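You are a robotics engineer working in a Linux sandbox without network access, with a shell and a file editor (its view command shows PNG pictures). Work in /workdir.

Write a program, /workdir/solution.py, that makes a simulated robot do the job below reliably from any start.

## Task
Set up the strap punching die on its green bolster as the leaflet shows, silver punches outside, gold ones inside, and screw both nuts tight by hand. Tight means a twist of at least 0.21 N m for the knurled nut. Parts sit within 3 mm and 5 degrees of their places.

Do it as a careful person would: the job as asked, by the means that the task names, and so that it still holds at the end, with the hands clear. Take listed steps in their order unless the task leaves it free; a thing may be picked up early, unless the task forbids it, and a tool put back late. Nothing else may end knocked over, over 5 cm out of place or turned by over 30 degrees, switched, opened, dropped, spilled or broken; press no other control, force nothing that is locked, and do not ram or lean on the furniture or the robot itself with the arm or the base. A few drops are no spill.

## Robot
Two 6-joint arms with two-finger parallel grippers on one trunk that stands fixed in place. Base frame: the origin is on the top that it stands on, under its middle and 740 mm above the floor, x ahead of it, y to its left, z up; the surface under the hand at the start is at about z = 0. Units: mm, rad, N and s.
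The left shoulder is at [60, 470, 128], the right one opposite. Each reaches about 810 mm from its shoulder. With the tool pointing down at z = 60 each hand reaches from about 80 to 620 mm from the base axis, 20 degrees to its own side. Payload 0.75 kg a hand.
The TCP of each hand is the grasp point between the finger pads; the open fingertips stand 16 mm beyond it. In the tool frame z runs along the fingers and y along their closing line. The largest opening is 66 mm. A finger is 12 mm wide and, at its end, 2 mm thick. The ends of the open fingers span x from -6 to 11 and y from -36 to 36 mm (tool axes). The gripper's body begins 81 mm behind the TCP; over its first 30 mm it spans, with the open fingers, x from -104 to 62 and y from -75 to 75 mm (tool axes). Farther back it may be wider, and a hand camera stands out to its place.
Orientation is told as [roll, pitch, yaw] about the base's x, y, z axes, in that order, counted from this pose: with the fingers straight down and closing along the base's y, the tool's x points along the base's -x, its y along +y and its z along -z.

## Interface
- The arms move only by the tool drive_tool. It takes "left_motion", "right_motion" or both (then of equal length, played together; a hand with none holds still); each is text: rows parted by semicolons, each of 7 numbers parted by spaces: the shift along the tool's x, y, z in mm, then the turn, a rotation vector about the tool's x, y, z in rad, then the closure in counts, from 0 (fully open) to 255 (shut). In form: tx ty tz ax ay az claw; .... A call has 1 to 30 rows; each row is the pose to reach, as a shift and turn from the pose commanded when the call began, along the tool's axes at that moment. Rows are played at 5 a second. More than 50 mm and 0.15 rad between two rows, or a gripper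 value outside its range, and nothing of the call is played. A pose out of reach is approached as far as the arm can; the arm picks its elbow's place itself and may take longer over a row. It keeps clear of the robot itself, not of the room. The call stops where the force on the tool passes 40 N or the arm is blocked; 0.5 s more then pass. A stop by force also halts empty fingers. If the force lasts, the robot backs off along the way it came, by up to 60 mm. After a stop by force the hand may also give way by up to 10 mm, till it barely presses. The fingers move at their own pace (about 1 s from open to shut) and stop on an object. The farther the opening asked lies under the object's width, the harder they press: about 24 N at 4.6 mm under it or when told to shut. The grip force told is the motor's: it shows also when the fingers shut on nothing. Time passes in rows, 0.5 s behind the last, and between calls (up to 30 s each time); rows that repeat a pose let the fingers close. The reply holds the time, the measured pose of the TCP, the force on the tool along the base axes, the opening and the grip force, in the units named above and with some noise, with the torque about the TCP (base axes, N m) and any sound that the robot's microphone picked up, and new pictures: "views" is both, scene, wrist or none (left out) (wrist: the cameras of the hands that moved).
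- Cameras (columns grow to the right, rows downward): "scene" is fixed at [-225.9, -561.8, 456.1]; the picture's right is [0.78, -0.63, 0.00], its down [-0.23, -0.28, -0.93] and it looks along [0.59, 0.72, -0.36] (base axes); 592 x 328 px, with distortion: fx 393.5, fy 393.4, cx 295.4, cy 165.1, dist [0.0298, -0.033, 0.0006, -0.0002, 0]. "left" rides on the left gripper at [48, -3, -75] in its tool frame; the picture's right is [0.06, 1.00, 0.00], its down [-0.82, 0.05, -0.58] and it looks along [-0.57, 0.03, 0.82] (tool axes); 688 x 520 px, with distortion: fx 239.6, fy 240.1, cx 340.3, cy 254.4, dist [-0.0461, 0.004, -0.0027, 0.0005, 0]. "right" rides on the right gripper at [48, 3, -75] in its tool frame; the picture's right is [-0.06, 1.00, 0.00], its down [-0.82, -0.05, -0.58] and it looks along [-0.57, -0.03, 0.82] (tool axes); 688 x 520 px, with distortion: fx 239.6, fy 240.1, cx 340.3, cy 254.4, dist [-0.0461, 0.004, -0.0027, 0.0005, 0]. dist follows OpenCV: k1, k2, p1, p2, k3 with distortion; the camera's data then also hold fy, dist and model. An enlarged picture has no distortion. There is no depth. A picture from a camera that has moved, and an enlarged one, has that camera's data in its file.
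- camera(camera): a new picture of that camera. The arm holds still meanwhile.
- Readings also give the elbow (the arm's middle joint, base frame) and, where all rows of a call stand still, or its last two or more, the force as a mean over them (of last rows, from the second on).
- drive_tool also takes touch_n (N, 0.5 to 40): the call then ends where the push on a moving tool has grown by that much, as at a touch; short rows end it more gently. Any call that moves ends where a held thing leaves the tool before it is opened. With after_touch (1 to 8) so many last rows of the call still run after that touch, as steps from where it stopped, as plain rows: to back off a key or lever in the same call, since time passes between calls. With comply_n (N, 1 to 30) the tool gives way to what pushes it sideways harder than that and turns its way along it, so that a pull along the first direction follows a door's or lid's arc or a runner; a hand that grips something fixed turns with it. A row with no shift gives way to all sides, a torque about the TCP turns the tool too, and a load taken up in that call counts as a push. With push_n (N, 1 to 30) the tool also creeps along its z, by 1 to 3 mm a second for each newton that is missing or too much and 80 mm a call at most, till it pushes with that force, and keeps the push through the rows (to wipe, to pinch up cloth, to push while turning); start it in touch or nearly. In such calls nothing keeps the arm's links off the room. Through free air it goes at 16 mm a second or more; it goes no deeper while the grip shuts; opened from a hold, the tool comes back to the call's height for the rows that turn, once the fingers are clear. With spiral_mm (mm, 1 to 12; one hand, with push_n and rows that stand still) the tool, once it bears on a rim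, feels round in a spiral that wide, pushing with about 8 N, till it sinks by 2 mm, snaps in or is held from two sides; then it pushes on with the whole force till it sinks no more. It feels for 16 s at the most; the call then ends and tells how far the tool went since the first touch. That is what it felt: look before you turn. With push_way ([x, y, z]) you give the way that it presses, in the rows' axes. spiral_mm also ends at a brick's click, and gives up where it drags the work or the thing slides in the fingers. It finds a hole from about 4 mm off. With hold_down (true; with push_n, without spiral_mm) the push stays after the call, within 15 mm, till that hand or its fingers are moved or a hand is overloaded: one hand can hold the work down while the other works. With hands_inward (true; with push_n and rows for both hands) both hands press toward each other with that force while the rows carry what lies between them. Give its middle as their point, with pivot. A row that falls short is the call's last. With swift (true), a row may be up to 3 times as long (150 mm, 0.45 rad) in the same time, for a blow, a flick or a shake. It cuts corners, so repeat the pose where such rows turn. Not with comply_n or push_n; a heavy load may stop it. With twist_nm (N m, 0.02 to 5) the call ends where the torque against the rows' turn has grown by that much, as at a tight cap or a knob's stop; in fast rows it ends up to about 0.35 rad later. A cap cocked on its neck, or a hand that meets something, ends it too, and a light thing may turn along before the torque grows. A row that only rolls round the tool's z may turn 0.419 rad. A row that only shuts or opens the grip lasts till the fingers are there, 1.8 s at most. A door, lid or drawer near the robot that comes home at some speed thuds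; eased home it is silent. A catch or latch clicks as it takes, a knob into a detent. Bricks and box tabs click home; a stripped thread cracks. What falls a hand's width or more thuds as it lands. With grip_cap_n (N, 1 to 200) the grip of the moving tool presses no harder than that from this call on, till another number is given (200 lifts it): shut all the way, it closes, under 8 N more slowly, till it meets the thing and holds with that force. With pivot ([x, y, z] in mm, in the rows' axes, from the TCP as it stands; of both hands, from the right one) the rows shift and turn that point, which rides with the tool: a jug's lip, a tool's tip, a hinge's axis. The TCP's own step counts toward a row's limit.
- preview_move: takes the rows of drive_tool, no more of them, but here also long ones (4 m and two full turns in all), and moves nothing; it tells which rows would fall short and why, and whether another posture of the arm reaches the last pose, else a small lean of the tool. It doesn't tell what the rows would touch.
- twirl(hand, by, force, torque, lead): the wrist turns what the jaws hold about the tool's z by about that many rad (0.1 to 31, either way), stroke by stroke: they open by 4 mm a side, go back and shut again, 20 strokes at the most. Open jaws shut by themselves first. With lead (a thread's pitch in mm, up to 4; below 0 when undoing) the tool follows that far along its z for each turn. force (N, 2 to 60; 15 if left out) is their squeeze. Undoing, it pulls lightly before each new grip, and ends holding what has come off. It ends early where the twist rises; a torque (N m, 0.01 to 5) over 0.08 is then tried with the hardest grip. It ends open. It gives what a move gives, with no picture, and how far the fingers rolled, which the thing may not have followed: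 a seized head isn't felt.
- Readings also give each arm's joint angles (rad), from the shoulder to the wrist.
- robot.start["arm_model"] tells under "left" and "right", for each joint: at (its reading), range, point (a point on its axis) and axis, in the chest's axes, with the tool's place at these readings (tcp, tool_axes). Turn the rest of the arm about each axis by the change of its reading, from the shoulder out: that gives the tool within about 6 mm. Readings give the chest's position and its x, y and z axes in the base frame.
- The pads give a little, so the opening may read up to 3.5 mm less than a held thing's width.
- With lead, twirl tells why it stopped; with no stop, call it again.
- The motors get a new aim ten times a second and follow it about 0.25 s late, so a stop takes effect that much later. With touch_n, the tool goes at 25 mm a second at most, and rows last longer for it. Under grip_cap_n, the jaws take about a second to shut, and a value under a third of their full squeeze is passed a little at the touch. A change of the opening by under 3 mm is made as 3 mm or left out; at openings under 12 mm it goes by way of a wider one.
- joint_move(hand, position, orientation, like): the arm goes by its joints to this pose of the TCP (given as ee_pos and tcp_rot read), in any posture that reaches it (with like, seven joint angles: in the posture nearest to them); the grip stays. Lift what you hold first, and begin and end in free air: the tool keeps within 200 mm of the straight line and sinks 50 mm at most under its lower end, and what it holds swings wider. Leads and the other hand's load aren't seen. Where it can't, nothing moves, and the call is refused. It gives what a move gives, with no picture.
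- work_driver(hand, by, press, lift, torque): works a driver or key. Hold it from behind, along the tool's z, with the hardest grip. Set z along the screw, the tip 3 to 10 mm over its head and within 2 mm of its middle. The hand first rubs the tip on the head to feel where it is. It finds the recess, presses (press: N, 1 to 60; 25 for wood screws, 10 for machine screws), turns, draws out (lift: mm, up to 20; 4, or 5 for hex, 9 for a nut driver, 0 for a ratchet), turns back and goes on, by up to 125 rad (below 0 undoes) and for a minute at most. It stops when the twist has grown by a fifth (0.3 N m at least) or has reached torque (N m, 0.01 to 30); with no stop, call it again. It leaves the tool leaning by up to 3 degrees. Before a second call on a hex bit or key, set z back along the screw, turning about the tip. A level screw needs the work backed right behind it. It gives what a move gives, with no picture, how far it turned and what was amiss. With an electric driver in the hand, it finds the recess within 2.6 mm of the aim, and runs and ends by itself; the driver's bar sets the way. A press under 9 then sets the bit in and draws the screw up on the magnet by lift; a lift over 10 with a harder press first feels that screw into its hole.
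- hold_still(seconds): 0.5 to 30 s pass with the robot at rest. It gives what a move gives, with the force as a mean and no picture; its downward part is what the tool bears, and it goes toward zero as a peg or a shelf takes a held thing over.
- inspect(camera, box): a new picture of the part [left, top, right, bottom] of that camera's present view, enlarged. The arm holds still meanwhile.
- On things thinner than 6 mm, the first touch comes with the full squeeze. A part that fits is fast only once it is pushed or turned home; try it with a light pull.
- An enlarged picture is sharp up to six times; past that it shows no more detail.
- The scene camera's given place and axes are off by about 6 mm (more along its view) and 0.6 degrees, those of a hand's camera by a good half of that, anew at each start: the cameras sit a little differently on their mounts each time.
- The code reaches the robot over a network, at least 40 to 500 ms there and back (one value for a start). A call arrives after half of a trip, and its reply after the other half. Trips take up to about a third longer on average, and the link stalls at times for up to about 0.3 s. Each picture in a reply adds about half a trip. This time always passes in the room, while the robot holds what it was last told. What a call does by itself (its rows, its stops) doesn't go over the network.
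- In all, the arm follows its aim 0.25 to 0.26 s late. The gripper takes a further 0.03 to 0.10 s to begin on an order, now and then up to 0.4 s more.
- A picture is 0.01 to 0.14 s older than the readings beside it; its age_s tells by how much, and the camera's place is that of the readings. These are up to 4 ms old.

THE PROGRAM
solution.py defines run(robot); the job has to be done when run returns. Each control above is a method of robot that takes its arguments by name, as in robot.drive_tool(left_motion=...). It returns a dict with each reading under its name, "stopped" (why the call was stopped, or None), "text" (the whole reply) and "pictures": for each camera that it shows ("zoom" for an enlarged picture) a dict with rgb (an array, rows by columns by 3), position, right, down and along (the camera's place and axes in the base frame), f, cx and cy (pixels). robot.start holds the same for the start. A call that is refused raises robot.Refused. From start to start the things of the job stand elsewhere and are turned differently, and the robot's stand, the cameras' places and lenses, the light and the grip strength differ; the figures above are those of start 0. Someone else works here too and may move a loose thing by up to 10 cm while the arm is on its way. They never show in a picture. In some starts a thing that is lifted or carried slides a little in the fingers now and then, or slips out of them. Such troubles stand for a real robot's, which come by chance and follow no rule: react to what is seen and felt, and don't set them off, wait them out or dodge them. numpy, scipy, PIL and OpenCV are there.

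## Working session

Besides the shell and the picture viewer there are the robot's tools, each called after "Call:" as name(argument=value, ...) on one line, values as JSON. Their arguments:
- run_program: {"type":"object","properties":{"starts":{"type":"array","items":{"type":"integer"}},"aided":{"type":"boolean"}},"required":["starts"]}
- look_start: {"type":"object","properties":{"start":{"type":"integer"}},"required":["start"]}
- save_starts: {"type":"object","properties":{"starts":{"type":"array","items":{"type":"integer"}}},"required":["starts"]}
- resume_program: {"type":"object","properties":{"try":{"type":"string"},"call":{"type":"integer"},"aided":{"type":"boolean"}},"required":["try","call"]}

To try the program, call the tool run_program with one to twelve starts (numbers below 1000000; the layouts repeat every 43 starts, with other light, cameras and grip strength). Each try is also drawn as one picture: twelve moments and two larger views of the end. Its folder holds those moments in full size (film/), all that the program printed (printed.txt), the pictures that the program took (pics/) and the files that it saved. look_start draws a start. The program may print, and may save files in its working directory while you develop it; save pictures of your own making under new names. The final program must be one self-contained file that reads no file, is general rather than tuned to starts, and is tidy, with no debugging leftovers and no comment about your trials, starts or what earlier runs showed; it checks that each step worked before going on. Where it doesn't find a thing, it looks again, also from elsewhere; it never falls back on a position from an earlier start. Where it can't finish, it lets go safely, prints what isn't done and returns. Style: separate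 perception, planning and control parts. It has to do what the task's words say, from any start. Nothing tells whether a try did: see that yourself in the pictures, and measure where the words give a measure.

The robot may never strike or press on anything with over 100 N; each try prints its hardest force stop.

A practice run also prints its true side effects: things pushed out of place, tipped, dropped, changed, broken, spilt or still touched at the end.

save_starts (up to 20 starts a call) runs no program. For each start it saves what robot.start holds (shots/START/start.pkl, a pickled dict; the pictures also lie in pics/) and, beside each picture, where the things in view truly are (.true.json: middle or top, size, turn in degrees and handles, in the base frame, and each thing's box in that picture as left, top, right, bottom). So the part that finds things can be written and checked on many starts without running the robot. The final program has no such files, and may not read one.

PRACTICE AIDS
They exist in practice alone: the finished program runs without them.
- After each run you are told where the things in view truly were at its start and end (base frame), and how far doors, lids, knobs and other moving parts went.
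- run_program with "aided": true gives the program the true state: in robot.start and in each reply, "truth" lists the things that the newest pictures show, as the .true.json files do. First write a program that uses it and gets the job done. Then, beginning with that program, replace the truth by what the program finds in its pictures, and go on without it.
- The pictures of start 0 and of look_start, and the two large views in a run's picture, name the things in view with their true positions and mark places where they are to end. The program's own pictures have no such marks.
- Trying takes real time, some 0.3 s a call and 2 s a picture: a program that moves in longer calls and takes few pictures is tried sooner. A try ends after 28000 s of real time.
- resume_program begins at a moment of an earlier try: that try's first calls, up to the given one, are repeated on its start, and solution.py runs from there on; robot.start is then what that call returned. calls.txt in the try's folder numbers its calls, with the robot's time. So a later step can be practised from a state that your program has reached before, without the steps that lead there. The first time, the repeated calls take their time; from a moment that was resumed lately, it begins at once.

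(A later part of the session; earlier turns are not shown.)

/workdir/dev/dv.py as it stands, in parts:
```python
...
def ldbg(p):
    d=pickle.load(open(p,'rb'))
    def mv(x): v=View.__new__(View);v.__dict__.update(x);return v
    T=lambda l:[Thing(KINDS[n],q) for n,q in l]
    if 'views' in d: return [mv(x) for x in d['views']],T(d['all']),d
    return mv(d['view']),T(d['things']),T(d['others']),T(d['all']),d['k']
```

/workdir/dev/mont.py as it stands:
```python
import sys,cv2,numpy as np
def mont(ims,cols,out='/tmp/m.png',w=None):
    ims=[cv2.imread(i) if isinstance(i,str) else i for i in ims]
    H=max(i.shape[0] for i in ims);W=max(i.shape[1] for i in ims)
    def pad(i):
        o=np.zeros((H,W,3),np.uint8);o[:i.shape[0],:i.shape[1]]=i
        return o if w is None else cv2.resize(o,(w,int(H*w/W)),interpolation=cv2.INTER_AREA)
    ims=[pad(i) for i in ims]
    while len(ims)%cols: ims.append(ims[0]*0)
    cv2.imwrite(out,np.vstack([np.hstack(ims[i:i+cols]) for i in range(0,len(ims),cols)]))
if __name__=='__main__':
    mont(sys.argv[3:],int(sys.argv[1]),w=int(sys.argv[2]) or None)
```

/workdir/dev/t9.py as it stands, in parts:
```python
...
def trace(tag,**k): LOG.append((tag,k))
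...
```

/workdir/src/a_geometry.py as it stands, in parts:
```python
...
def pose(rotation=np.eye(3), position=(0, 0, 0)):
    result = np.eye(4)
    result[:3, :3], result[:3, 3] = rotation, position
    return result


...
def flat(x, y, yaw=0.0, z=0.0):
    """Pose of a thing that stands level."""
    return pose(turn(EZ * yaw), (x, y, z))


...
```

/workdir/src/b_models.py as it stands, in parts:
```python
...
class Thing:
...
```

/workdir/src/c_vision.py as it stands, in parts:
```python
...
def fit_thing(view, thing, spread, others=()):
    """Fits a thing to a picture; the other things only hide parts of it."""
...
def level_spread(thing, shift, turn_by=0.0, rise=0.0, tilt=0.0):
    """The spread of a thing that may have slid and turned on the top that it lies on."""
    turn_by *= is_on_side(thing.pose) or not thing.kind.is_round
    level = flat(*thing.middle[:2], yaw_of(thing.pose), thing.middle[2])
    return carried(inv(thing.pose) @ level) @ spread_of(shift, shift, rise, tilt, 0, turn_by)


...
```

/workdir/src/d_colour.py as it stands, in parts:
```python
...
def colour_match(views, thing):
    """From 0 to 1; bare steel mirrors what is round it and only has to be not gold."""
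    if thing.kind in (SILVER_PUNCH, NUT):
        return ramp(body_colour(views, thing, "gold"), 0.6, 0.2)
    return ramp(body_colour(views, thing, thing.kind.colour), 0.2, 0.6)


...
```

```bash
cd /workdir && python3 dev/sum.py 015_start0 015_start1 015_start3 015_start4 015_start5 015_start7; sed -n 14,30p runs/015_start0/trace.txt; cat dev/dv.py dev/sh.py dev/ed.py
```

```text
== 015_start0
15 t118 pad l,0 c6.13 DRAG p9p4p4
21 t172 pad l,0 c0.17 p4 [23:cutting pad is not where it was]
38 t213 pad None cinf  [39:cutting pad cannot be reached]
54 t266 pad l,0 c0.23 p9p9p9h9h9Lh9Lh9Lh9 d4.3 H2/6 ck1.00(0.6,-0.7,-0.5)
77 t327 peg r,12 c3.80 p8p9p8h8h9Lh8Lh9Lh8 d2.9 H3/15 ck0.97(-0.0,0.4,0.5)
100 t383 peg r,35 c5.95 p9p7p7h8h8Lh8Lh8Lh8 d3.7 H3/8 ck0.93(0.1,0.1,0.4)
123 t433 bush l,0 c0.52 p9p9p9h8h8Lh8 d7.3 H2/5 ck0.91(0.0,0.6,0.2)
140 t489 bush l,-12 c2.33 p9p9p9h7h5Lh6 d5.8 H5/5 ck1.00(0.3,0.1,1.4)
157 t541 plate l,0 c5.21 p9p9p9h9h7Lh8 d4.7 H2/4 ck0.96(0.3,0.2,-0.4)
174 t586 punch r,12 c2.03 p7p7p8h8h7Lh7Lh8Lh7 d3.7 H4/22 ck0.79(0.1,0.7,0.2)
197 t652 punch r,24 c3.34 p8p8p8h7h8Lh8Lh7 d0.6 h8 d6.9 H4/19 ck0.91(-0.3,-0.1,0.2)
221 t696 punch r,12 c1.34 p7p8p8h9h8Lh8 d2.8 H3/8 ck0.88(0.2,0.5,0.4)
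238 t737 punch r,35 c4.94 p8p9p8h8h9Lh9 d6.2 H3/5 ck0.93(-0.5,0.8,0.3)
255 t779 spring l,0 c0.94 p8p9p9h9h9Lh9 d6.5 H2/12 ck0.92(0.3,-0.1,0.1)
272 t841 spring l,0 c3.22 p7p8p7h8h8Lh8 d2.9 H2/19 ck0.87(1.1,0.1,-0.6)
289 t890 bar l,0 c0.14 p8p8p8h9h9Lh9 d5.8 H2/10 ck0.84(-0.3,0.8,-1.4)
306 t931 nut r,0 c1.08 p9p8p8h8h9Lh8Lh9 d1.5 h9 d7.7  n4.5 [333:right arm did not arrive: it fell short] [334:right arm did not arrive: it fell short]
349 t1056 nut r,0 c1.06 p9p8p8h8h9Lh9Lh9 d-5.8 h9 d-5.8 h8Lh9 d-5.7 h9 d-6.0 h9Lh8 d-5.6 h8 d-5.6 h9Lh9Lh9 d-5.9 h9 d-5.8 h9Lh9 d-6.3 h9 d-6.4 h9Lh8 d-5.8 h8 d-5.6  [428:knurled nut would not go into place]
== 015_start1
15 t113 pad l,0 c6.12 DRAG p9p9p9
21 t171 pad l,0 c0.28 p9p9p9h9h9Lh9Lh9Lh9Lh9Lh9Lh9Lh9 d4.2 H2/17 ck1.00(0.4,-0.2,-0.8)
56 t236 peg r,0 c0.99 p9p8p9h9h9Lh9Lh9Lh9 d3.2 H4/15 ck0.97(0.4,0.6,-0.0)
79 t285 peg r,0 c2.59 p9p9p9h8h8Lh8Lh8Lh8 d6.9 H2/12 ck0.97(-0.2,0.2,-0.6)
102 t330 bush l,0 c0.57 p9p9p9h8h8Lh8 d3.5 H3/5 ck0.91(0.2,0.2,0.9)
119 t379 bush l,24 c3.04 p8p9p9 [125:left arm did not arrive: stopped in row 6 (lef]
140 t434 bush l,24 c3.04 p8p9p9h9h9Lh9 d4.1 H5/6 ck0.90(0.4,0.4,0.1)
157 t488 plate l,0 c33.5 DRAG p9p9p9
163 t506 plate r,0 c1.85 p9p9p9h9h8Lh8Lh9 d1.5 h8 d9.4 H5/10 ck0.99(0.6,0.5,0.2)
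187 t557 punch r,0 c0.07 p6p7p7h8h8Lh8Lh8 d4.4 H3/12 ck0.77(0.4,0.6,0.2)
207 t602 punch r,0 c0.95 p7p5p8h8h8Lh7Lh8 d0.7 h7 d6.7 H5/19 ck0.73(-0.0,0.6,-0.1)
231 t641 punch r,0 c0.10 p5p5p8h8h7Lh6Lh7Lh7 d-1.8 h7 d-2.0 h7Lh7Lh7 d-1.7 h7 d-1.1 h7Lh7Lh7Lh7 d-1.5 h8 d-1.1 h8Lh8Lh8 d2.7 H3/10 ck0.92(0.1,0.1,0.2)
299 t740 punch r,12 c1.16 p7p7p7h7h8Lh8Lh9 d2.4 h9 d8.8 H6/11 ck0.84(0.0,0.5,0.7)
323 t785 spring l,0 c0.44 p9p9p9h9h9Lh9 d5.6 H3/5 ck0.91(0.7,-0.0,-0.1)
340 t829 spring l,24 c3.25 p9p8p7h8h8Lh8Lh8 d5.0 H5/4 ck0.87(0.7,-1.3,-0.6)
360 t872 bar r,0 c0.44 p8p9p9h9h9Lh9Lh9 d-1.1 h9 d7.7 H9/24 ck0.83(0.2,0.8,-1.0)
384 t926 nut r,0 c0.42 p9p9p8h8h9Lh9 d1.5 h9 d8.1  n8.6 n3.7 n5.9 n4.1 n2.5 n1.8 n0.3 n-1.0! n-0.8 T0.15! n-0.9 T0.42 ck0.99(0.4,-0.0,0.1)
471 t1134 nut r,-12 c5.64 p9p9p9h9h9
479 t1165 nut l,0 c0.41 p9p8p8h8h9Lh9Lh9Lh9 d2.5 h9 d7.7  n0.4 n5.6 n4.4 n3.3 n2.4 n1.1 n-0.1! n-0.9 T0.21! n-0.9 T0.14! n-0.7 T0.37 ck0.98(-0.1,0.6,-1.1)
== 015_start3
15 t124 pad r,0 c8.23 p9p9p9h9h9Lh9Lh9Lh9Lh9 d2.9 H2/7 ck1.00(0.5,0.6,-0.3)
41 t220 peg r,0 c0.96 p9p8p9h8h7Lh7Lh8Lh9Lh8 d3.1 H3/9 ck0.91(0.1,-0.1,-1.1)
67 t277 peg r,0 c0.98 p9p9p8h9h8Lh8Lh8 d0.8 h8 d1.2 h8Lh8Lh8Lh8 d1.8 h7 d8.2 H3/16 ck0.91(-0.4,0.2,-0.7)
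108 t352 bush l,0 c0.52 p9p9p9h8h8Lh8 d3.2 H4/4 ck0.92(0.3,-0.2,0.7)
125 t412 bush l,0 c4.48 p9p9p9h8h8
133 t441 bush r,0 c0.46 p9p9p9h8h6Lh9 d7.4 H1/4 ck0.94(-0.3,0.5,1.7)
150 t495 plate l,0 c9.42 DRAG p9p9p9
156 t526 plate l,12 c3.50 p9p9p9h9h8Lh8Lh8 d3.0 H6/16 ck1.00(-0.1,-0.4,-0.4)
176 t569 punch r,0 c0.02 p6p7p6h8h7Lh7Lh8 d0.9 h6 d7.4 H5/13 ck0.67(0.1,0.8,-0.8)
200 t626 punch r,0 c0.53 p5p6p7h8h6Lh7Lh8Lh6 d5.2 H5/11 ck0.52(-0.2,-0.0,3.0) [223:gold punch is not home yet]
224 t684 punch r,0 c0.53 p5p4p5h7h7Lh8Lh7 d2.1 h7 d9.7 H6/13 ck0.58(-0.3,0.1,-0.3)
248 t726 punch r,0 c0.46 p6p5p6h7h8Lh6Lh8Lh6Lh8Lh7Lh7Lh7 d0.8 h8 d6.7 H5/12 ck0.84(-0.3,-0.1,0.7)
287 t800 punch r,0 c0.49 p6p6p7h6h7Lh7Lh6 d-2.5 h7 d-2.5 h6Lh6Lh8 d3.7 H5/9 ck0.79(-0.1,0.1,0.0)
321 t864 spring l,0 c0.41 p9p9p9h9h9Lh9 d6.7 H2/15 ck0.89(0.4,-0.4,0.2)
338 t925 spring r,0 c0.43 p8p9p8h9h9Lh9 d6.5 H3/7 ck0.83(-0.1,0.9,-0.1)
355 t983 bar r,0 c0.27 p6p7p7h9h9Lh9 d1.9 h8 d7.6 H6/17 ck0.76(-0.2,0.8,-1.1)
376 t1023 nut r,0 c0.42 p8p7p8h7h9Lh9Lh8Lh8Lh9 d5.7  n7.0 n6.0 n4.9 n3.9 n2.9 n1.8 n0.2! n-0.2 T0.39 ck0.91(0.3,-0.3,0.4)
439 t1209 nut r,0 c4.43 p9p8p8h7h8
447 t1243 nut l,0 c0.41 p9p8p8h9h9Lh9Lh9 d1.2 h9 d7.3  n6.9 n5.5 n4.5 n3.3 n2.3 n1.4 n-0.5! n-0.1 T0.08! n-0.7 T0.14! n-0.8 T0.34 ck0.98(0.2,0.3,-0.8)
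== 015_start4
15 t126 pad l,0 c1.10 p9p9p9h9h9Lh9Lh9Lh9 d2.7 H2/16 ck1.00(-0.2,0.3,-0.4)
38 t215 peg r,0 c1.26 p9p9p9h9h9Lh9Lh9 d4.3 H5/11 ck0.96(0.3,0.2,0.1)
58 t269 peg r,-35 c5.39 p9p9p9h9h9Lh9Lh8Lh9Lh8 d4.7 H3/5 ck0.96(-0.4,-0.1,0.1)
84 t340 bush l,0 c0.54 p9p9p9h8h8Lh9 d5.9 H2/5 ck0.90(0.1,-0.2,1.4)
101 t399 bush l,12 c2.27 p9p8p9h9h9Lh9 d2.8 H6/4 ck0.82(0.2,0.3,1.0)
118 t449 plate l,0 c0.64 p8p9p9h9h8Lh8Lh8 d2.8 H4/3 ck0.96(0.2,-0.3,-0.1)
138 t502 punch r,12 c0.81 p6p8p9h8h8Lh7 d4.7 H4/5 ck0.78(0.1,0.0,-0.1)
155 t551 punch r,12 c1.58 p8p8p9h8h7Lh8 d3.7 H6/14 ck0.83(-0.1,0.7,0.3)
172 t592 punch r,0 c0.42 p7p6p8h8h8Lh8Lh8Lh8 d2.9 H5/13 ck0.90(0.1,0.2,-0.1)
195 t643 punch r,24 c2.51 p7p8p7h9h9Lh9 d4.8 H3/4 ck0.90(0.2,-0.0,0.5)
212 t687 spring l,0 c0.50 p9p9p9h8h9Lh9Lh9 d5.9 H4/11 ck0.85(0.6,-1.3,0.3)
232 t748 spring l,12 c2.21 p8p8p8h8h8Lh8 d8.1 H-0/22 ck0.82(-0.0,-0.6,-0.5)
249 t797 bar r,12 c2.72 p9p9p9h9h9Lh9Lh9 d0.8 h9 d7.0 H2/25 ck0.88(-0.6,0.8,0.1)
273 t857 nut l,0 c0.43 p8p7p7h8h9Lh9Lh8 d1.0 h7 d7.2  n7.2 n5.1 n3.9 n2.5 n1.6 n0.6 n-0.5! n-0.1 T0.37 ck0.93(-0.4,0.6,-0.9)
338 t1057 nut r,0 c0.43 p9p9p8h9h9Lh9 d3.7  n7.7 n9.2 n8.2 n5.8 n4.1 n4.1 n3.1 n1.9! n1.4 T0.35 ck0.98(-0.7,0.1,0.0)
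== 015_start5
15 t117 pad l,0 c0.14 p9p9p9h9h9Lh9Lh9Lh9 d1.8 h9 d4.6 H2/21 ck1.00(0.5,-0.6,-1.2)
42 t196 peg r,0 c0.95 p9p9p9h9h8Lh9Lh9 d3.0 H3/15 ck0.98(0.4,0.8,0.2)
62 t244 peg r,12 c3.83 p9p9p8h8h9Lh8Lh7 d1.7 h9 d5.8 H6/17 ck0.97(0.4,0.3,0.6)
86 t294 bush r,0 c0.58 p9p9p9h8h7Lh8 d5.8 H2/5 ck0.91(0.7,-0.1,0.3)
103 t339 bush l,0 c0.93 p9p9p9h8h8Lh8 d4.8 H2/5 ck0.89(0.7,-0.5,0.8)
120 t392 plate r,0 c40.1 DRAG p9p9p9
126 t421 plate r,0 c0.90 p9p9p9h9h8Lh8Lh8 d0.9 h8 d6.7 H6/4 ck0.99(0.1,-0.1,0.1)
150 t461 punch r,0 c0.05 p6p6p7h8h9Lh9 d1.1 h8 d9.6 H5/5 ck0.80(0.3,0.6,0.5)
171 t500 punch r,0 c1.01 p9p8p9h7h8Lh7 d1.5 h7 d6.8 H5/19 ck0.78(-0.1,0.7,0.1)
192 t537 punch r,0 c0.09 p7p7p8h8h7Lh7Lh8Lh7 d-1.8 h8 d-1.6 h7Lh8 d-0.6 h8 d-1.5 h7Lh7 d-2.7 h7 d-1.9 h7Lh8 d-0.3 h7 d-0.5 h7Lh9 d4.3 H4/10 ck0.90(0.1,0.4,0.5)
259 t618 punch r,12 c0.90 p6p7p8h8h9Lh8Lh9 d3.9 H3/6 ck0.86(-0.0,0.1,0.3)
279 t662 spring l,0 c0.49 p9p9p9h9h9Lh9 d4.6 H3/8 ck0.88(0.5,-0.9,0.2)
296 t708 spring l,24 c3.32 p9p9p8h9h9Lh9 d0.8 h8 d6.9 H5/6 ck0.89(0.5,-2.1,-0.4)
317 t751 bar r,0 c0.66 p7p8p9h9h9Lh9Lh9 d-0.2 h9 d6.0 H3/24 ck0.87(-0.1,0.1,0.1)
341 t805 nut r,0 c0.42 p9p9p9h9h9Lh9Lh9Lh9 d3.6  n7.9 n6.5 n5.3 n4.6 n2.7 n1.6 n0.5! n-0.3 T0.40 ck0.99(0.2,0.1,0.3)
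401 t972 nut l,0 c0.87 p9p9p8h8h9Lh9 d2.5 h9 d8.4  n6.3 n5.1 n3.9 n3.4 n2.1 n1.1 n0.3! n-0.7 T0.37 ck0.99(0.1,0.3,-1.1)
== 015_start7
15 t136 pad r,0 c0.10 p9p9p9h9h9Lh9Lh9 d2.7 H2/8 ck1.00(-0.5,-0.4,-0.8)
35 t224 peg r,0 c1.00 p9p9p9h9h6Lh8Lh8 d2.0 h8 d8.0 H3/15 ck0.95(0.1,-0.1,-0.5)
59 t282 peg r,0 c2.46 p9p9p9h9h7Lh8Lh8Lh8 d1.1 h8 d7.9 H1/21 ck0.96(-0.0,0.1,-0.4)
86 t349 bush l,0 c0.96 p9p9p9h8h7Lh9 d8.1 H1/5 ck0.91(0.6,-0.5,0.8)
103 t413 bush l,24 c3.41 p9p9p9h9h9Lh9 d3.0 H3/5 ck0.88(-0.3,-0.5,0.7)
120 t470 plate l,0 c1.12 p9p9p9h9h8Lh8 d4.5 H4/2 ck1.00(0.4,-0.2,-0.5)
137 t519 punch r,0 c0.01 p7p7p8h9h9Lh9Lh8 d5.3 H5/7 ck0.87(0.4,0.6,-0.2)
157 t576 punch r,0 c0.54 p6p7p8h9h8Lh8Lh8 d4.2 H3/17 ck0.87(0.1,0.4,-0.1)
177 t626 punch r,0 c0.42 p7p6p8h8h8Lh8 d5.0 H4/11 ck0.92(0.2,0.3,-0.3)
194 t675 punch r,12 c1.16 p7p7p9h7h8Lh9 d7.4 H3/5 ck0.93(0.2,0.6,0.0)
211 t724 spring l,0 c0.42 p9p9p9h9 [218:left arm did not arrive: stopped in row 5 (lef]
233 t804 spring l,0 c0.42 p9p0 [236:die spring is not where it was]
251 t888 spring l,0 c0.44 p9p9p9h9h9Lh9Lh9 d6.2 H2/13 ck0.85(0.3,-0.1,0.2) [271:ie spring was found] [286:ie spring was found] [301:ie spring was found]
14 c56 t118 survey 
15 c56 t118 plan kind=cutting pad y=0 cost=6.13 to=[282.92 291.95   0.  ] drag=True how=('left', 0)
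16 c59 t156 pick support=1.00 moved=[ 0.22 -0.29 -1.01]
17 c62 t161 pick support=0.47 moved=[-0.5  -0.36 -0.01]
18 c63 t163 down miss=[-1.87 -1.04 -0.21]
19 c64 t163 pick support=0.47 moved=[ 1.43 -0.48  0.61]
20 c65 t165 grip opening=40.40 miss=[-1.57 -0.23 -1.31]
21 c68 t172 plan kind=cutting pad y=0 cost=0.17 to=[315.01  90.26  18.  ] drag=False how=('left', 0)
22 c70 t174 pick support=0.46 moved=[-2.24  2.65 -0.14]
23 c70 t174 setback what=the cutting pad is not where it was
24 c98 t213 found kind=punch stand scores=[(0.51, 414, -172), (0.36, 275, -379), (0.31, 362, -616)]
25 c98 t213 slot gold=0.00 worth=[0.47 0.72 1.72] at=[ 402.46 -221.65   30.  ]
26 c98 t213 slot gold=1.00 worth=[1.92 1.59 0.59] at=[ 390.12 -179.42   30.  ]
27 c98 t213 slot gold=1.00 worth=[1.42 1.78 0.78] at=[ 377.78 -137.18   30.  ]
28 c98 t213 slot gold=1.00 worth=[1.92 1.65 0.65] at=[ 450.46 -207.63   30.  ]
29 c98 t213 slot gold=1.00 worth=[1.44 1.76 0.76] at=[ 438.12 -165.4    30.  ]
30 c98 t213 slot gold=0.00 worth=[0.51 0.74 1.74] at=[ 425.77 -123.16   30.  ]
import sys,glob,pickle,time
sys.path.insert(0,'/workdir/dev')
for _f in sorted(glob.glob('/workdir/src/*.py')): exec(compile(open(_f).read(),_f,'exec'))
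from mont import mont
np.set_printoptions(precision=2,suppress=True,linewidth=190)
def rtool(r,h): return pose(Rotation.from_euler('xyz',r[h+'_tcp_rot']).as_matrix()@TOOL_DOWN,r[h+'_ee_pos'])
def kins(s): return {h:Kinematics(s['arm_model'][h],s['chest position']) for h in HANDS}
def mkview(r,h,K,pic=None): T=rtool(r,h);return View(pic or r['pictures'][h],h,K[h].inverse(T),T,r[h+'_grip_width'])
def logviews(path):
    log=pickle.load(open(path,'rb'));K=kins(log[0][2]);last=dict(log[0][2]);vs=[];tr={}
    for n,k,r in log:
        last.update(r)
        for t in r.get('truth',[]):
            if not any(norm(np.array(t['centre'])-o['centre'])<5 for o in tr.setdefault(t['name'],[])): tr[t['name']].append(t)
        for c,p in r.get('pictures',{}).items():
            h=k.get('camera') if c=='zoom' else c
            if h in HANDS: vs.append(mkview(last,h,K,p))
    return vs,K,tr
def dots(v,P,im=None,k=2,col=(0,0,255),r=1.0):
    if im is None: im=cv2.resize(v.rgb[...,::-1],None,fx=k,fy=k,interpolation=cv2.INTER_CUBIC)
    for u in v.project(P):
        if abs(u).max()<3000: cv2.circle(im,tuple(int(a) for a in ((u+.5)*k-.5)*16),int(r*14),col,-1,cv2.LINE_AA,4)
    return im
def show(v,things,im=None,k=2,col=(0,0,255),others=()):
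    eye=v.camera[:3,3]
    for t in things:
        P=apply(t.pose,kind_edges(t.kind,apply(inv(t.pose),eye)).points);P=P[v.shows(P)];P=P[in_sight(P,eye,list(things)+list(others))];im=dots(v,P,im,k,col)
    return im
def loadcal(d):
    vs,K,tr=logviews(d+'/log.pkl');c=pickle.load(open(d+'/cal.pkl','rb'));C=Calibration(K);C.values=c['values'];[setattr(v,'tint',c['tints'][v.hand]) for v in vs];return [C.correct(v) for v in vs],C,c['tints'],tr
PAL=dict(table=(120,120,120),white=(255,255,255),black=(90,0,90),green=(0,200,0),blue=(255,0,0),red=(0,0,255),wood=(0,80,150),gold=(0,255,255))
def classim(c):
    im=np.zeros(c.maps['red'].shape+(3,))
    for k,col in PAL.items(): m=c.maps[k][...,None]/255;im=im*(1-m)+m*col
    return im.astype(np.uint8)
KINDS={k.name:k for k in(BOLSTER,STAND,PAD,PLATE,BAR,BUSH,SPRING,NUT,PEG,GOLD_PUNCH,SILVER_PUNCH)}
def ldbg(p):
    d=pickle.load(open(p,'rb'))
    def mv(x): v=View.__new__(View);v.__dict__.update(x);return v
    T=lambda l:[Thing(KINDS[n],q) for n,q in l]
    if 'views' in d: return [mv(x) for x in d['views']],T(d['all']),d
    return mv(d['view']),T(d['things']),T(d['others']),T(d['all']),d['k']
# usage: sh.py rundir cols width crop(x0,y0,x1,y1|-) n1 n2 ...
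exec(open('/workdir/dev/dv.py').read())
d,cols,w,crop=sys.argv[1:5];ims=[]
for n in sys.argv[5:]:
    v,ts,o,al,k=ldbg(glob.glob('runs/%s/dbg_%03d_*.pkl'%(d,int(n)))[0])
    im=show(v,ts,col=(255,0,255),others=[x for x in o if not any(x.kind is t.kind and norm(x.position-t.position)<12 for t in ts)])
    if crop!='-': a=[2*int(x) for x in crop.split(',')];im=im[a[1]:a[3],a[0]:a[2]]
    im=np.ascontiguousarray(im);cv2.putText(im,n,(5,25),0,.9,(0,255,255),2);ims.append(im)
mont(ims,int(cols),w=int(w) or None)
def sub(p,a,b):
    p='/workdir/'+p;s=open(p).read();assert s.count(a)==1,(p,a,s.count(a));open(p,'w').write(s.replace(a,b))
def between(p,a,b,new):
    p='/workdir/'+p;s=open(p).read();i=s.index(a);j=s.index(b,i) if b else len(s);open(p,'w').write(s[:i]+new+s[j:])
```

```bash
cd /workdir && python3 dev/sh.py 015_start0 2 750 - 16 17 19 22
```

```text
(no output)
```

View /tmp/m.png

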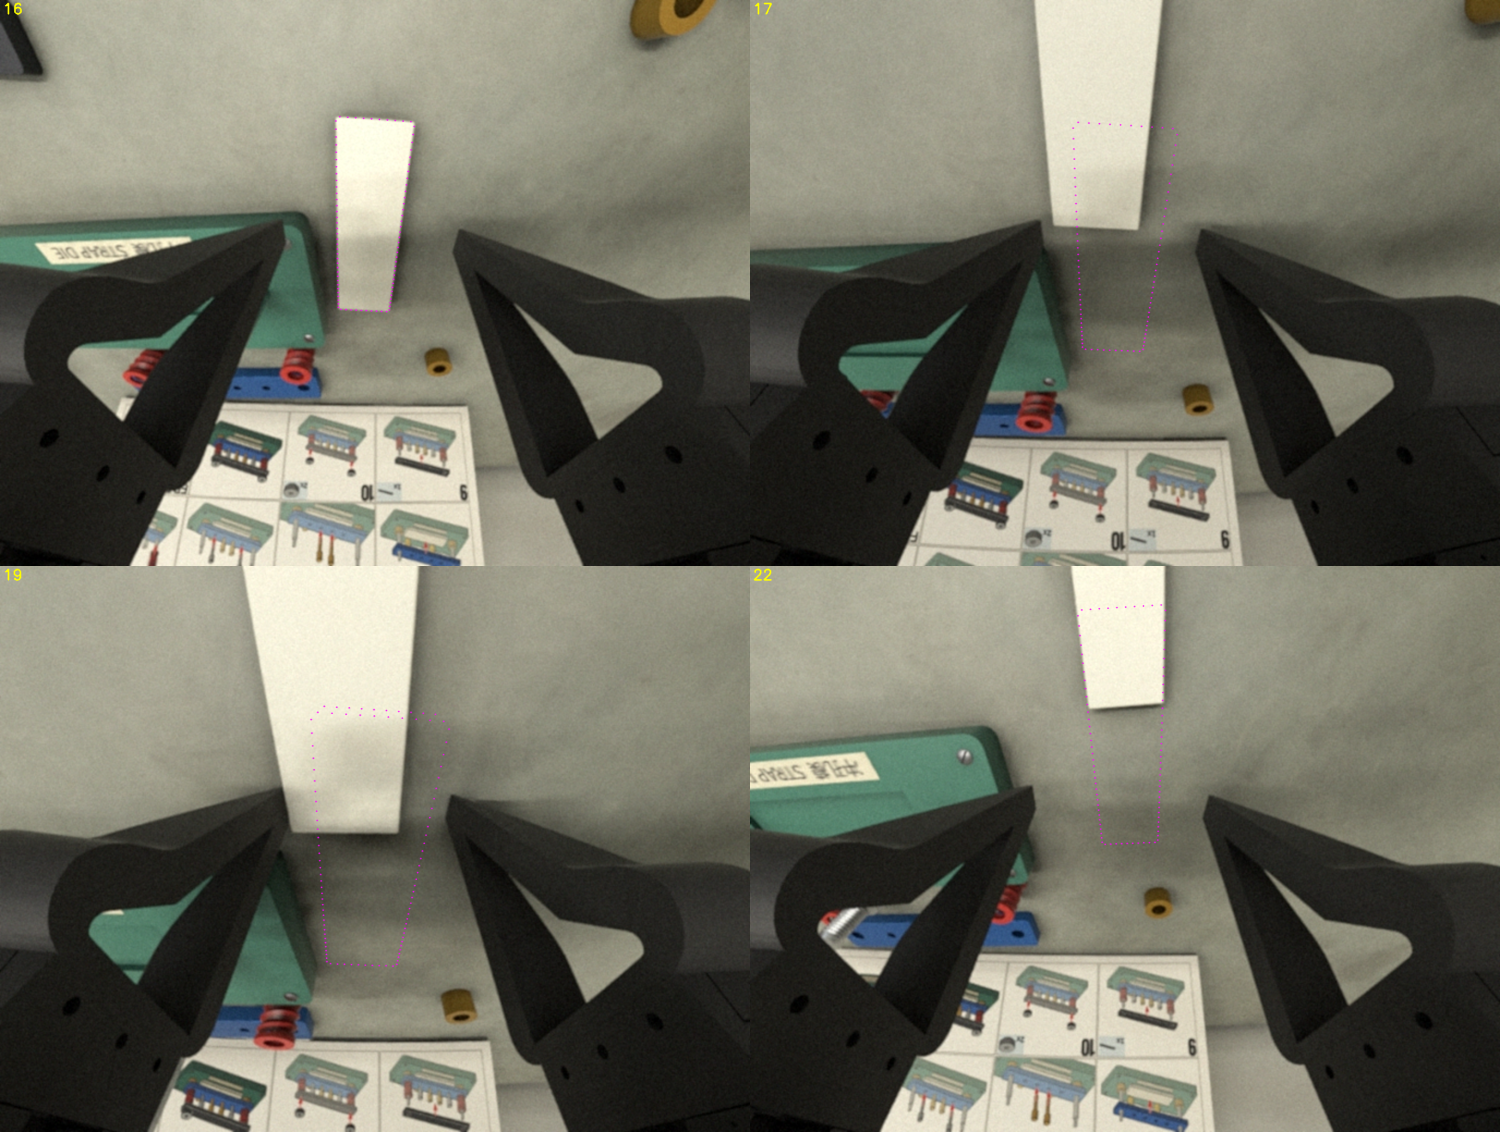

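```bash
cd /workdir && cat > dev/t13.py <<'E'
exec(open('/workdir/dev/dv.py').read())
import collections
R=collections.defaultdict(list)
for d in sorted(glob.glob('runs/015_start*')):
    for f in sorted(glob.glob(d+'/dbg_*_pick.pkl')+glob.glob(d+'/dbg_*_check.pkl')+glob.glob(d+'/dbg_*_nut.pkl')):
        v,ts,o,al,k=ldbg(f);t=ts[0]
        oth=[x for x in al if not(x.kind is t.kind and norm(x.position-t.position)<14)]
        fit=fit_thing(v,t,level_spread(t,0.7,0.005,0.7),oth)
        # same model put where there is nothing
        bad=[]
        for dx,dy in((0,45),(30,-30)):
            u=Thing(t.kind,t.pose@flat(dx,dy));b=fit_thing(v,u,level_spread(u,2,0.02,1.2),[])
            if b.sought>20: bad.append((b.support,b.clarity,colour_match([v],u)))
        R[t.kind.name,f.split('_')[-1][:-4]].append((fit.support,fit.clarity,colour_match([v],t),d[-1]+':'+f.split('dbg_')[1][:3],bad))
for key in sorted(R):
    r=R[key];a=np.array([x[:3] for x in r]);b=np.array([y for x in r for y in x[4]]).reshape(-1,3)
    low=sorted(r,key=lambda x:x[1])[:4]
    print(key,len(r),'sup',np.percentile(a[:,0],[0,10,50]),'cl',np.percentile(a[:,1],[0,10,50]),'col',np.percentile(a[:,2],[0,10,50]),[(x[3],round(x[1],2)) for x in low])
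    if len(b): print('        off: sup',np.percentile(b[:,0],[50,90,100]),'cl',np.percentile(b[:,1],[50,90,100]),'col',np.percentile(b[:,2],[50,90,100]))
E
python3 dev/t13.py 2>&1 | tail -50
```

```text
('cutting pad', 'check') 6 sup [1. 1. 1.] cl [0.7  0.7  0.73] col [0. 0. 0.] [('3:040', np.float32(0.7)), ('4:037', np.float32(0.71)), ('0:076', np.float32(0.73)), ('7:034', np.float32(0.74))]
        off: sup [0.54 0.84 0.87] cl [0.3  0.53 0.54] col [0.   0.   0.15]
('cutting pad', 'pick') 25 sup [0.5  0.72 1.  ] cl [0.13 0.39 0.7 ] col [0.   0.09 1.  ] [('0:017', np.float32(0.13)), ('0:019', np.float32(0.14)), ('0:022', np.float32(0.23)), ('3:019', np.float32(0.62))]
        off: sup [0.51 0.79 0.92] cl [0.14 0.5  0.57] col [0. 1. 1.]
('die spring', 'check') 11 sup [0.82 0.83 0.87] cl [0.57 0.58 0.61] col [1. 1. 1.] [('4:248', np.float32(0.57)), ('3:354', np.float32(0.58)), ('7:270', np.float32(0.6)), ('5:316', np.float32(0.6))]
        off: sup [0.24 0.41 0.46] cl [0.1  0.17 0.18] col [0. 0. 0.]
('die spring', 'pick') 38 sup [0.04 0.83 0.93] cl [0.01 0.54 0.63] col [0. 1. 1.] [('7:235', np.float32(0.01)), ('0:276', np.float32(0.52)), ('1:344', np.float32(0.52)), ('0:273', np.float32(0.53))]
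        off: sup [0.15 0.4  0.72] cl [0.05 0.12 0.25] col [0.   0.   0.78]
('gauge peg', 'check') 12 sup [0.91 0.93 0.96] cl [0.54 0.57 0.62] col [1. 1. 1.] [('0:122', np.float32(0.54)), ('3:066', np.float32(0.57)), ('3:107', np.float32(0.57)), ('0:099', np.float32(0.61))]
        off: sup [0.24 0.4  0.43] cl [0.06 0.1  0.12] col [0. 0. 0.]
('gauge peg', 'pick') 36 sup [0.76 0.88 0.95] cl [0.44 0.48 0.56] col [1. 1. 1.] [('3:071', np.float32(0.44)), ('0:102', np.float32(0.44)), ('0:104', np.float32(0.46)), ('0:081', np.float32(0.47))]
        off: sup [0.43 0.57 0.66] cl [0.11 0.29 0.34] col [0. 1. 1.]
('gold punch', 'check') 13 sup [0.5  0.64 0.79] cl [0.27 0.35 0.46] col [1. 1. 1.] [('3:222', np.float32(0.27)), ('3:247', np.float32(0.35)), ('3:199', np.float32(0.36)), ('1:230', np.float32(0.4))]
        off: sup [0.23 0.41 0.47] cl [0.09 0.15 0.2 ] col [0.   0.82 1.  ]
('gold punch', 'pick') 39 sup [0.51 0.61 0.77] cl [0.3  0.33 0.39] col [1. 1. 1.] [('1:209', np.float32(0.3)), ('3:228', np.float32(0.31)), ('3:201', np.float32(0.32)), ('3:202', np.float32(0.32))]
        off: sup [0.37 0.58 0.73] cl [0.12 0.3  0.35] col [0. 0. 1.]
('guide plate', 'check') 6 sup [0.94 0.95 0.99] cl [0.74 0.74 0.76] col [1. 1. 1.] [('4:137', np.float32(0.74)), ('0:173', np.float32(0.74)), ('1:186', np.float32(0.76)), ('5:149', np.float32(0.77))]
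        off: sup [0.36 0.49 0.55] cl [0.2  0.3  0.31] col [0.54 1.   1.  ]
('guide plate', 'pick') 27 sup [0.89 0.92 0.98] cl [0.68 0.72 0.75] col [1. 1. 1.] [('4:122', np.float32(0.68)), ('4:120', np.float32(0.71)), ('1:167', np.float32(0.72)), ('5:124', np.float32(0.72))]
        off: sup [0.34 0.46 0.54] cl [0.2  0.28 0.29] col [0.62 1.   1.  ]
('knurled nut', 'check') 8 sup [0.91 0.92 0.98] cl [0.52 0.55 0.63] col [1. 1. 1.] [('4:337', np.float32(0.52)), ('1:584', np.float32(0.56)), ('3:438', np.float32(0.61)), ('3:545', np.float32(0.63))]
        off: sup [0.19 0.43 0.46] cl [0.07 0.14 0.16] col [1. 1. 1.]
('knurled nut', 'nut') 72 sup [0.55 0.74 0.85] cl [0.2  0.37 0.52] col [1. 1. 1.] [('4:296', np.float32(0.2)), ('1:505', np.float32(0.26)), ('5:421', np.float32(0.3)), ('3:414', np.float32(0.32))]
        off: sup [0.17 0.37 0.53] cl [0.06 0.11 0.16] col [1. 1. 1.]
('knurled nut', 'pick') 36 sup [0.74 0.84 0.9 ] cl [0.43 0.46 0.55] col [1. 1. 1.] [('3:378', np.float32(0.43)), ('4:342', np.float32(0.45)), ('4:277', np.float32(0.45)), ('3:380', np.float32(0.45))]
        off: sup [0.17 0.38 0.5 ] cl [0.04 0.09 0.11] col [1. 1. 1.]
('silver punch', 'check') 12 sup [0.79 0.84 0.9 ] cl [0.41 0.43 0.48] col [1. 1. 1.] [('3:320', np.float32(0.41)), ('3:286', np.float32(0.43)), ('1:322', np.float32(0.45)), ('5:258', np.float32(0.48))]
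        off: sup [0.3  0.47 0.55] cl [0.12 0.2  0.22] col [1. 1. 1.]
('silver punch', 'pick') 36 sup [0.55 0.62 0.77] cl [0.27 0.31 0.41] col [1. 1. 1.] [('3:250', np.float32(0.27)), ('3:289', np.float32(0.3)), ('3:291', np.float32(0.31)), ('1:232', np.float32(0.31))]
        off: sup [0.35 0.52 0.73] cl [0.12 0.16 0.21] col [1. 1. 1.]
('spacer bush', 'check') 12 sup [0.82 0.88 0.91] cl [0.53 0.57 0.61] col [0.91 0.96 1.  ] [('4:117', np.float32(0.53)), ('0:139', np.float32(0.57)), ('1:156', np.float32(0.58)), ('7:119', np.float32(0.59))]
        off: sup [0.19 0.4  0.45] cl [0.08 0.11 0.13] col [0. 0. 0.]
('spacer bush', 'pick') 42 sup [0.87 0.91 0.94] cl [0.55 0.56 0.62] col [1. 1. 1.] [('7:090', np.float32(0.55)), ('4:103', np.float32(0.55)), ('4:088', np.float32(0.55)), ('4:105', np.float32(0.55))]
        off: sup [0.15 0.45 0.58] cl [0.05 0.12 0.14] col [0. 0. 0.]
('striker bar', 'check') 5 sup [0.77 0.79 0.85] cl [0.41 0.43 0.49] col [1. 1. 1.] [('3:375', np.float32(0.41)), ('0:305', np.float32(0.46)), ('1:383', np.float32(0.49)), ('4:272', np.float32(0.51))]
        off: sup [0.48 0.56 0.62] cl [0.23 0.3  0.3 ] col [1. 1. 1.]
('striker bar', 'pick') 15 sup [0.67 0.73 0.9 ] cl [0.36 0.37 0.52] col [1. 1. 1.] [('3:356', np.float32(0.36)), ('3:357', np.float32(0.37)), ('3:359', np.float32(0.38)), ('5:318', np.float32(0.48))]
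        off: sup [0.45 0.58 0.75] cl [0.2  0.28 0.32] col [1. 1. 1.]
```

```bash
cd /workdir && cat > dev/t14.py <<'E'
exec(open('/workdir/dev/dv.py').read())
import collections
R=collections.defaultdict(list)
for d in sorted(glob.glob('runs/01[345]_start*')):
    seq=[];last=None
    for l in open(d+'/trace.txt'):
        p=l.split()
        if p[3]=='plan': last=None
        if p[3]=='pick':
            try: v,ts,o,al,k=ldbg(glob.glob(d+'/dbg_%03d_pick.pkl'%int(p[0]))[0])
            except Exception as e: continue
            t=ts[0];oth=[x for x in al if not(x.kind is t.kind and norm(x.position-t.position)<14)]
            c=float(fit_thing(v,t,level_spread(t,0.7,0.005,0.7),oth).clarity)
            if last: R[t.kind.name].append((round(c/last,2),round(c,2),d[5:8]+d[14:]+':'+p[0]))
            last=c
for key in sorted(R): print(key,len(R[key]),sorted(R[key])[:5])
E
python3 dev/t14.py 2>&1 | tail -20; grep -n "stopped" runs/015_start3/replies.txt | head -5; grep -n -A3 "twist_nm" runs/015_start4/replies.txt | grep -i -m3 "stop" | cut -c1-400
```

```text
cutting pad 46 [(0.18, 0.13, '0150:17'), (0.89, 0.63, '0141:25'), (0.93, 0.66, '0144:29'), (0.93, 0.66, '0144:49'), (0.93, 0.66, '0150:58')]
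die spring 29 [(0.01, 0.01, '0157:235'), (0.84, 0.49, '01418:253'), (0.88, 0.52, '0151:344'), (0.89, 0.55, '0153:342'), (0.89, 0.59, '0151:342')]
gauge peg 36 [(0.8, 0.5, '0147:105'), (0.81, 0.44, '0150:102'), (0.81, 0.44, '0153:71'), (0.86, 0.52, '0151:58'), (0.88, 0.47, '0150:81')]
gold punch 30 [(0.78, 0.3, '0151:209'), (0.8, 0.41, '01418:176'), (0.88, 0.34, '0153:226'), (0.9, 0.31, '0153:228'), (0.92, 0.38, '0157:139')]
guide plate 20 [(0.89, 0.67, '01418:137'), (0.94, 0.75, '0153:154'), (0.95, 0.68, '0154:122'), (0.95, 0.72, '0151:167'), (0.95, 0.72, '0155:130')]
knurled nut 30 [(0.67, 0.28, '0132:94'), (0.78, 0.51, '0153:449'), (0.82, 0.43, '0153:378'), (0.82, 0.45, '0154:342'), (0.82, 0.49, '0150:351')]
silver punch 28 [(0.74, 0.37, '0157:179'), (0.8, 0.27, '0153:250'), (0.8, 0.37, '0154:174'), (0.85, 0.3, '0153:289'), (0.95, 0.4, '0155:194')]
spacer bush 32 [(0.87, 0.58, '0151:104'), (0.88, 0.59, '0157:88'), (0.89, 0.57, '0150:125'), (0.89, 0.58, '0154:86'), (0.9, 0.6, '0153:135')]
striker bar 10 [(1.0, 0.51, '0150:293'), (1.01, 0.37, '0153:357'), (1.03, 0.52, '0150:291'), (1.03, 0.55, '0151:364'), (1.05, 0.38, '0153:359')]
8393:stopped in row 24 (right hand): the torque grew by the amount asked; the commanded pose is now the measured one
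9340:stopped in row 6 (left hand): the held thing left the tool; the commanded pose is now the measured one
10286:stopped in row 3 (left hand): the torque grew by the amount asked; the commanded pose is now the measured one
10671:stopped in row 3 (left hand): the torque grew by the amount asked; the commanded pose is now the measured one
11056:stopped in row 4 (left hand): the torque grew by the amount asked; the commanded pose is now the measured one
```

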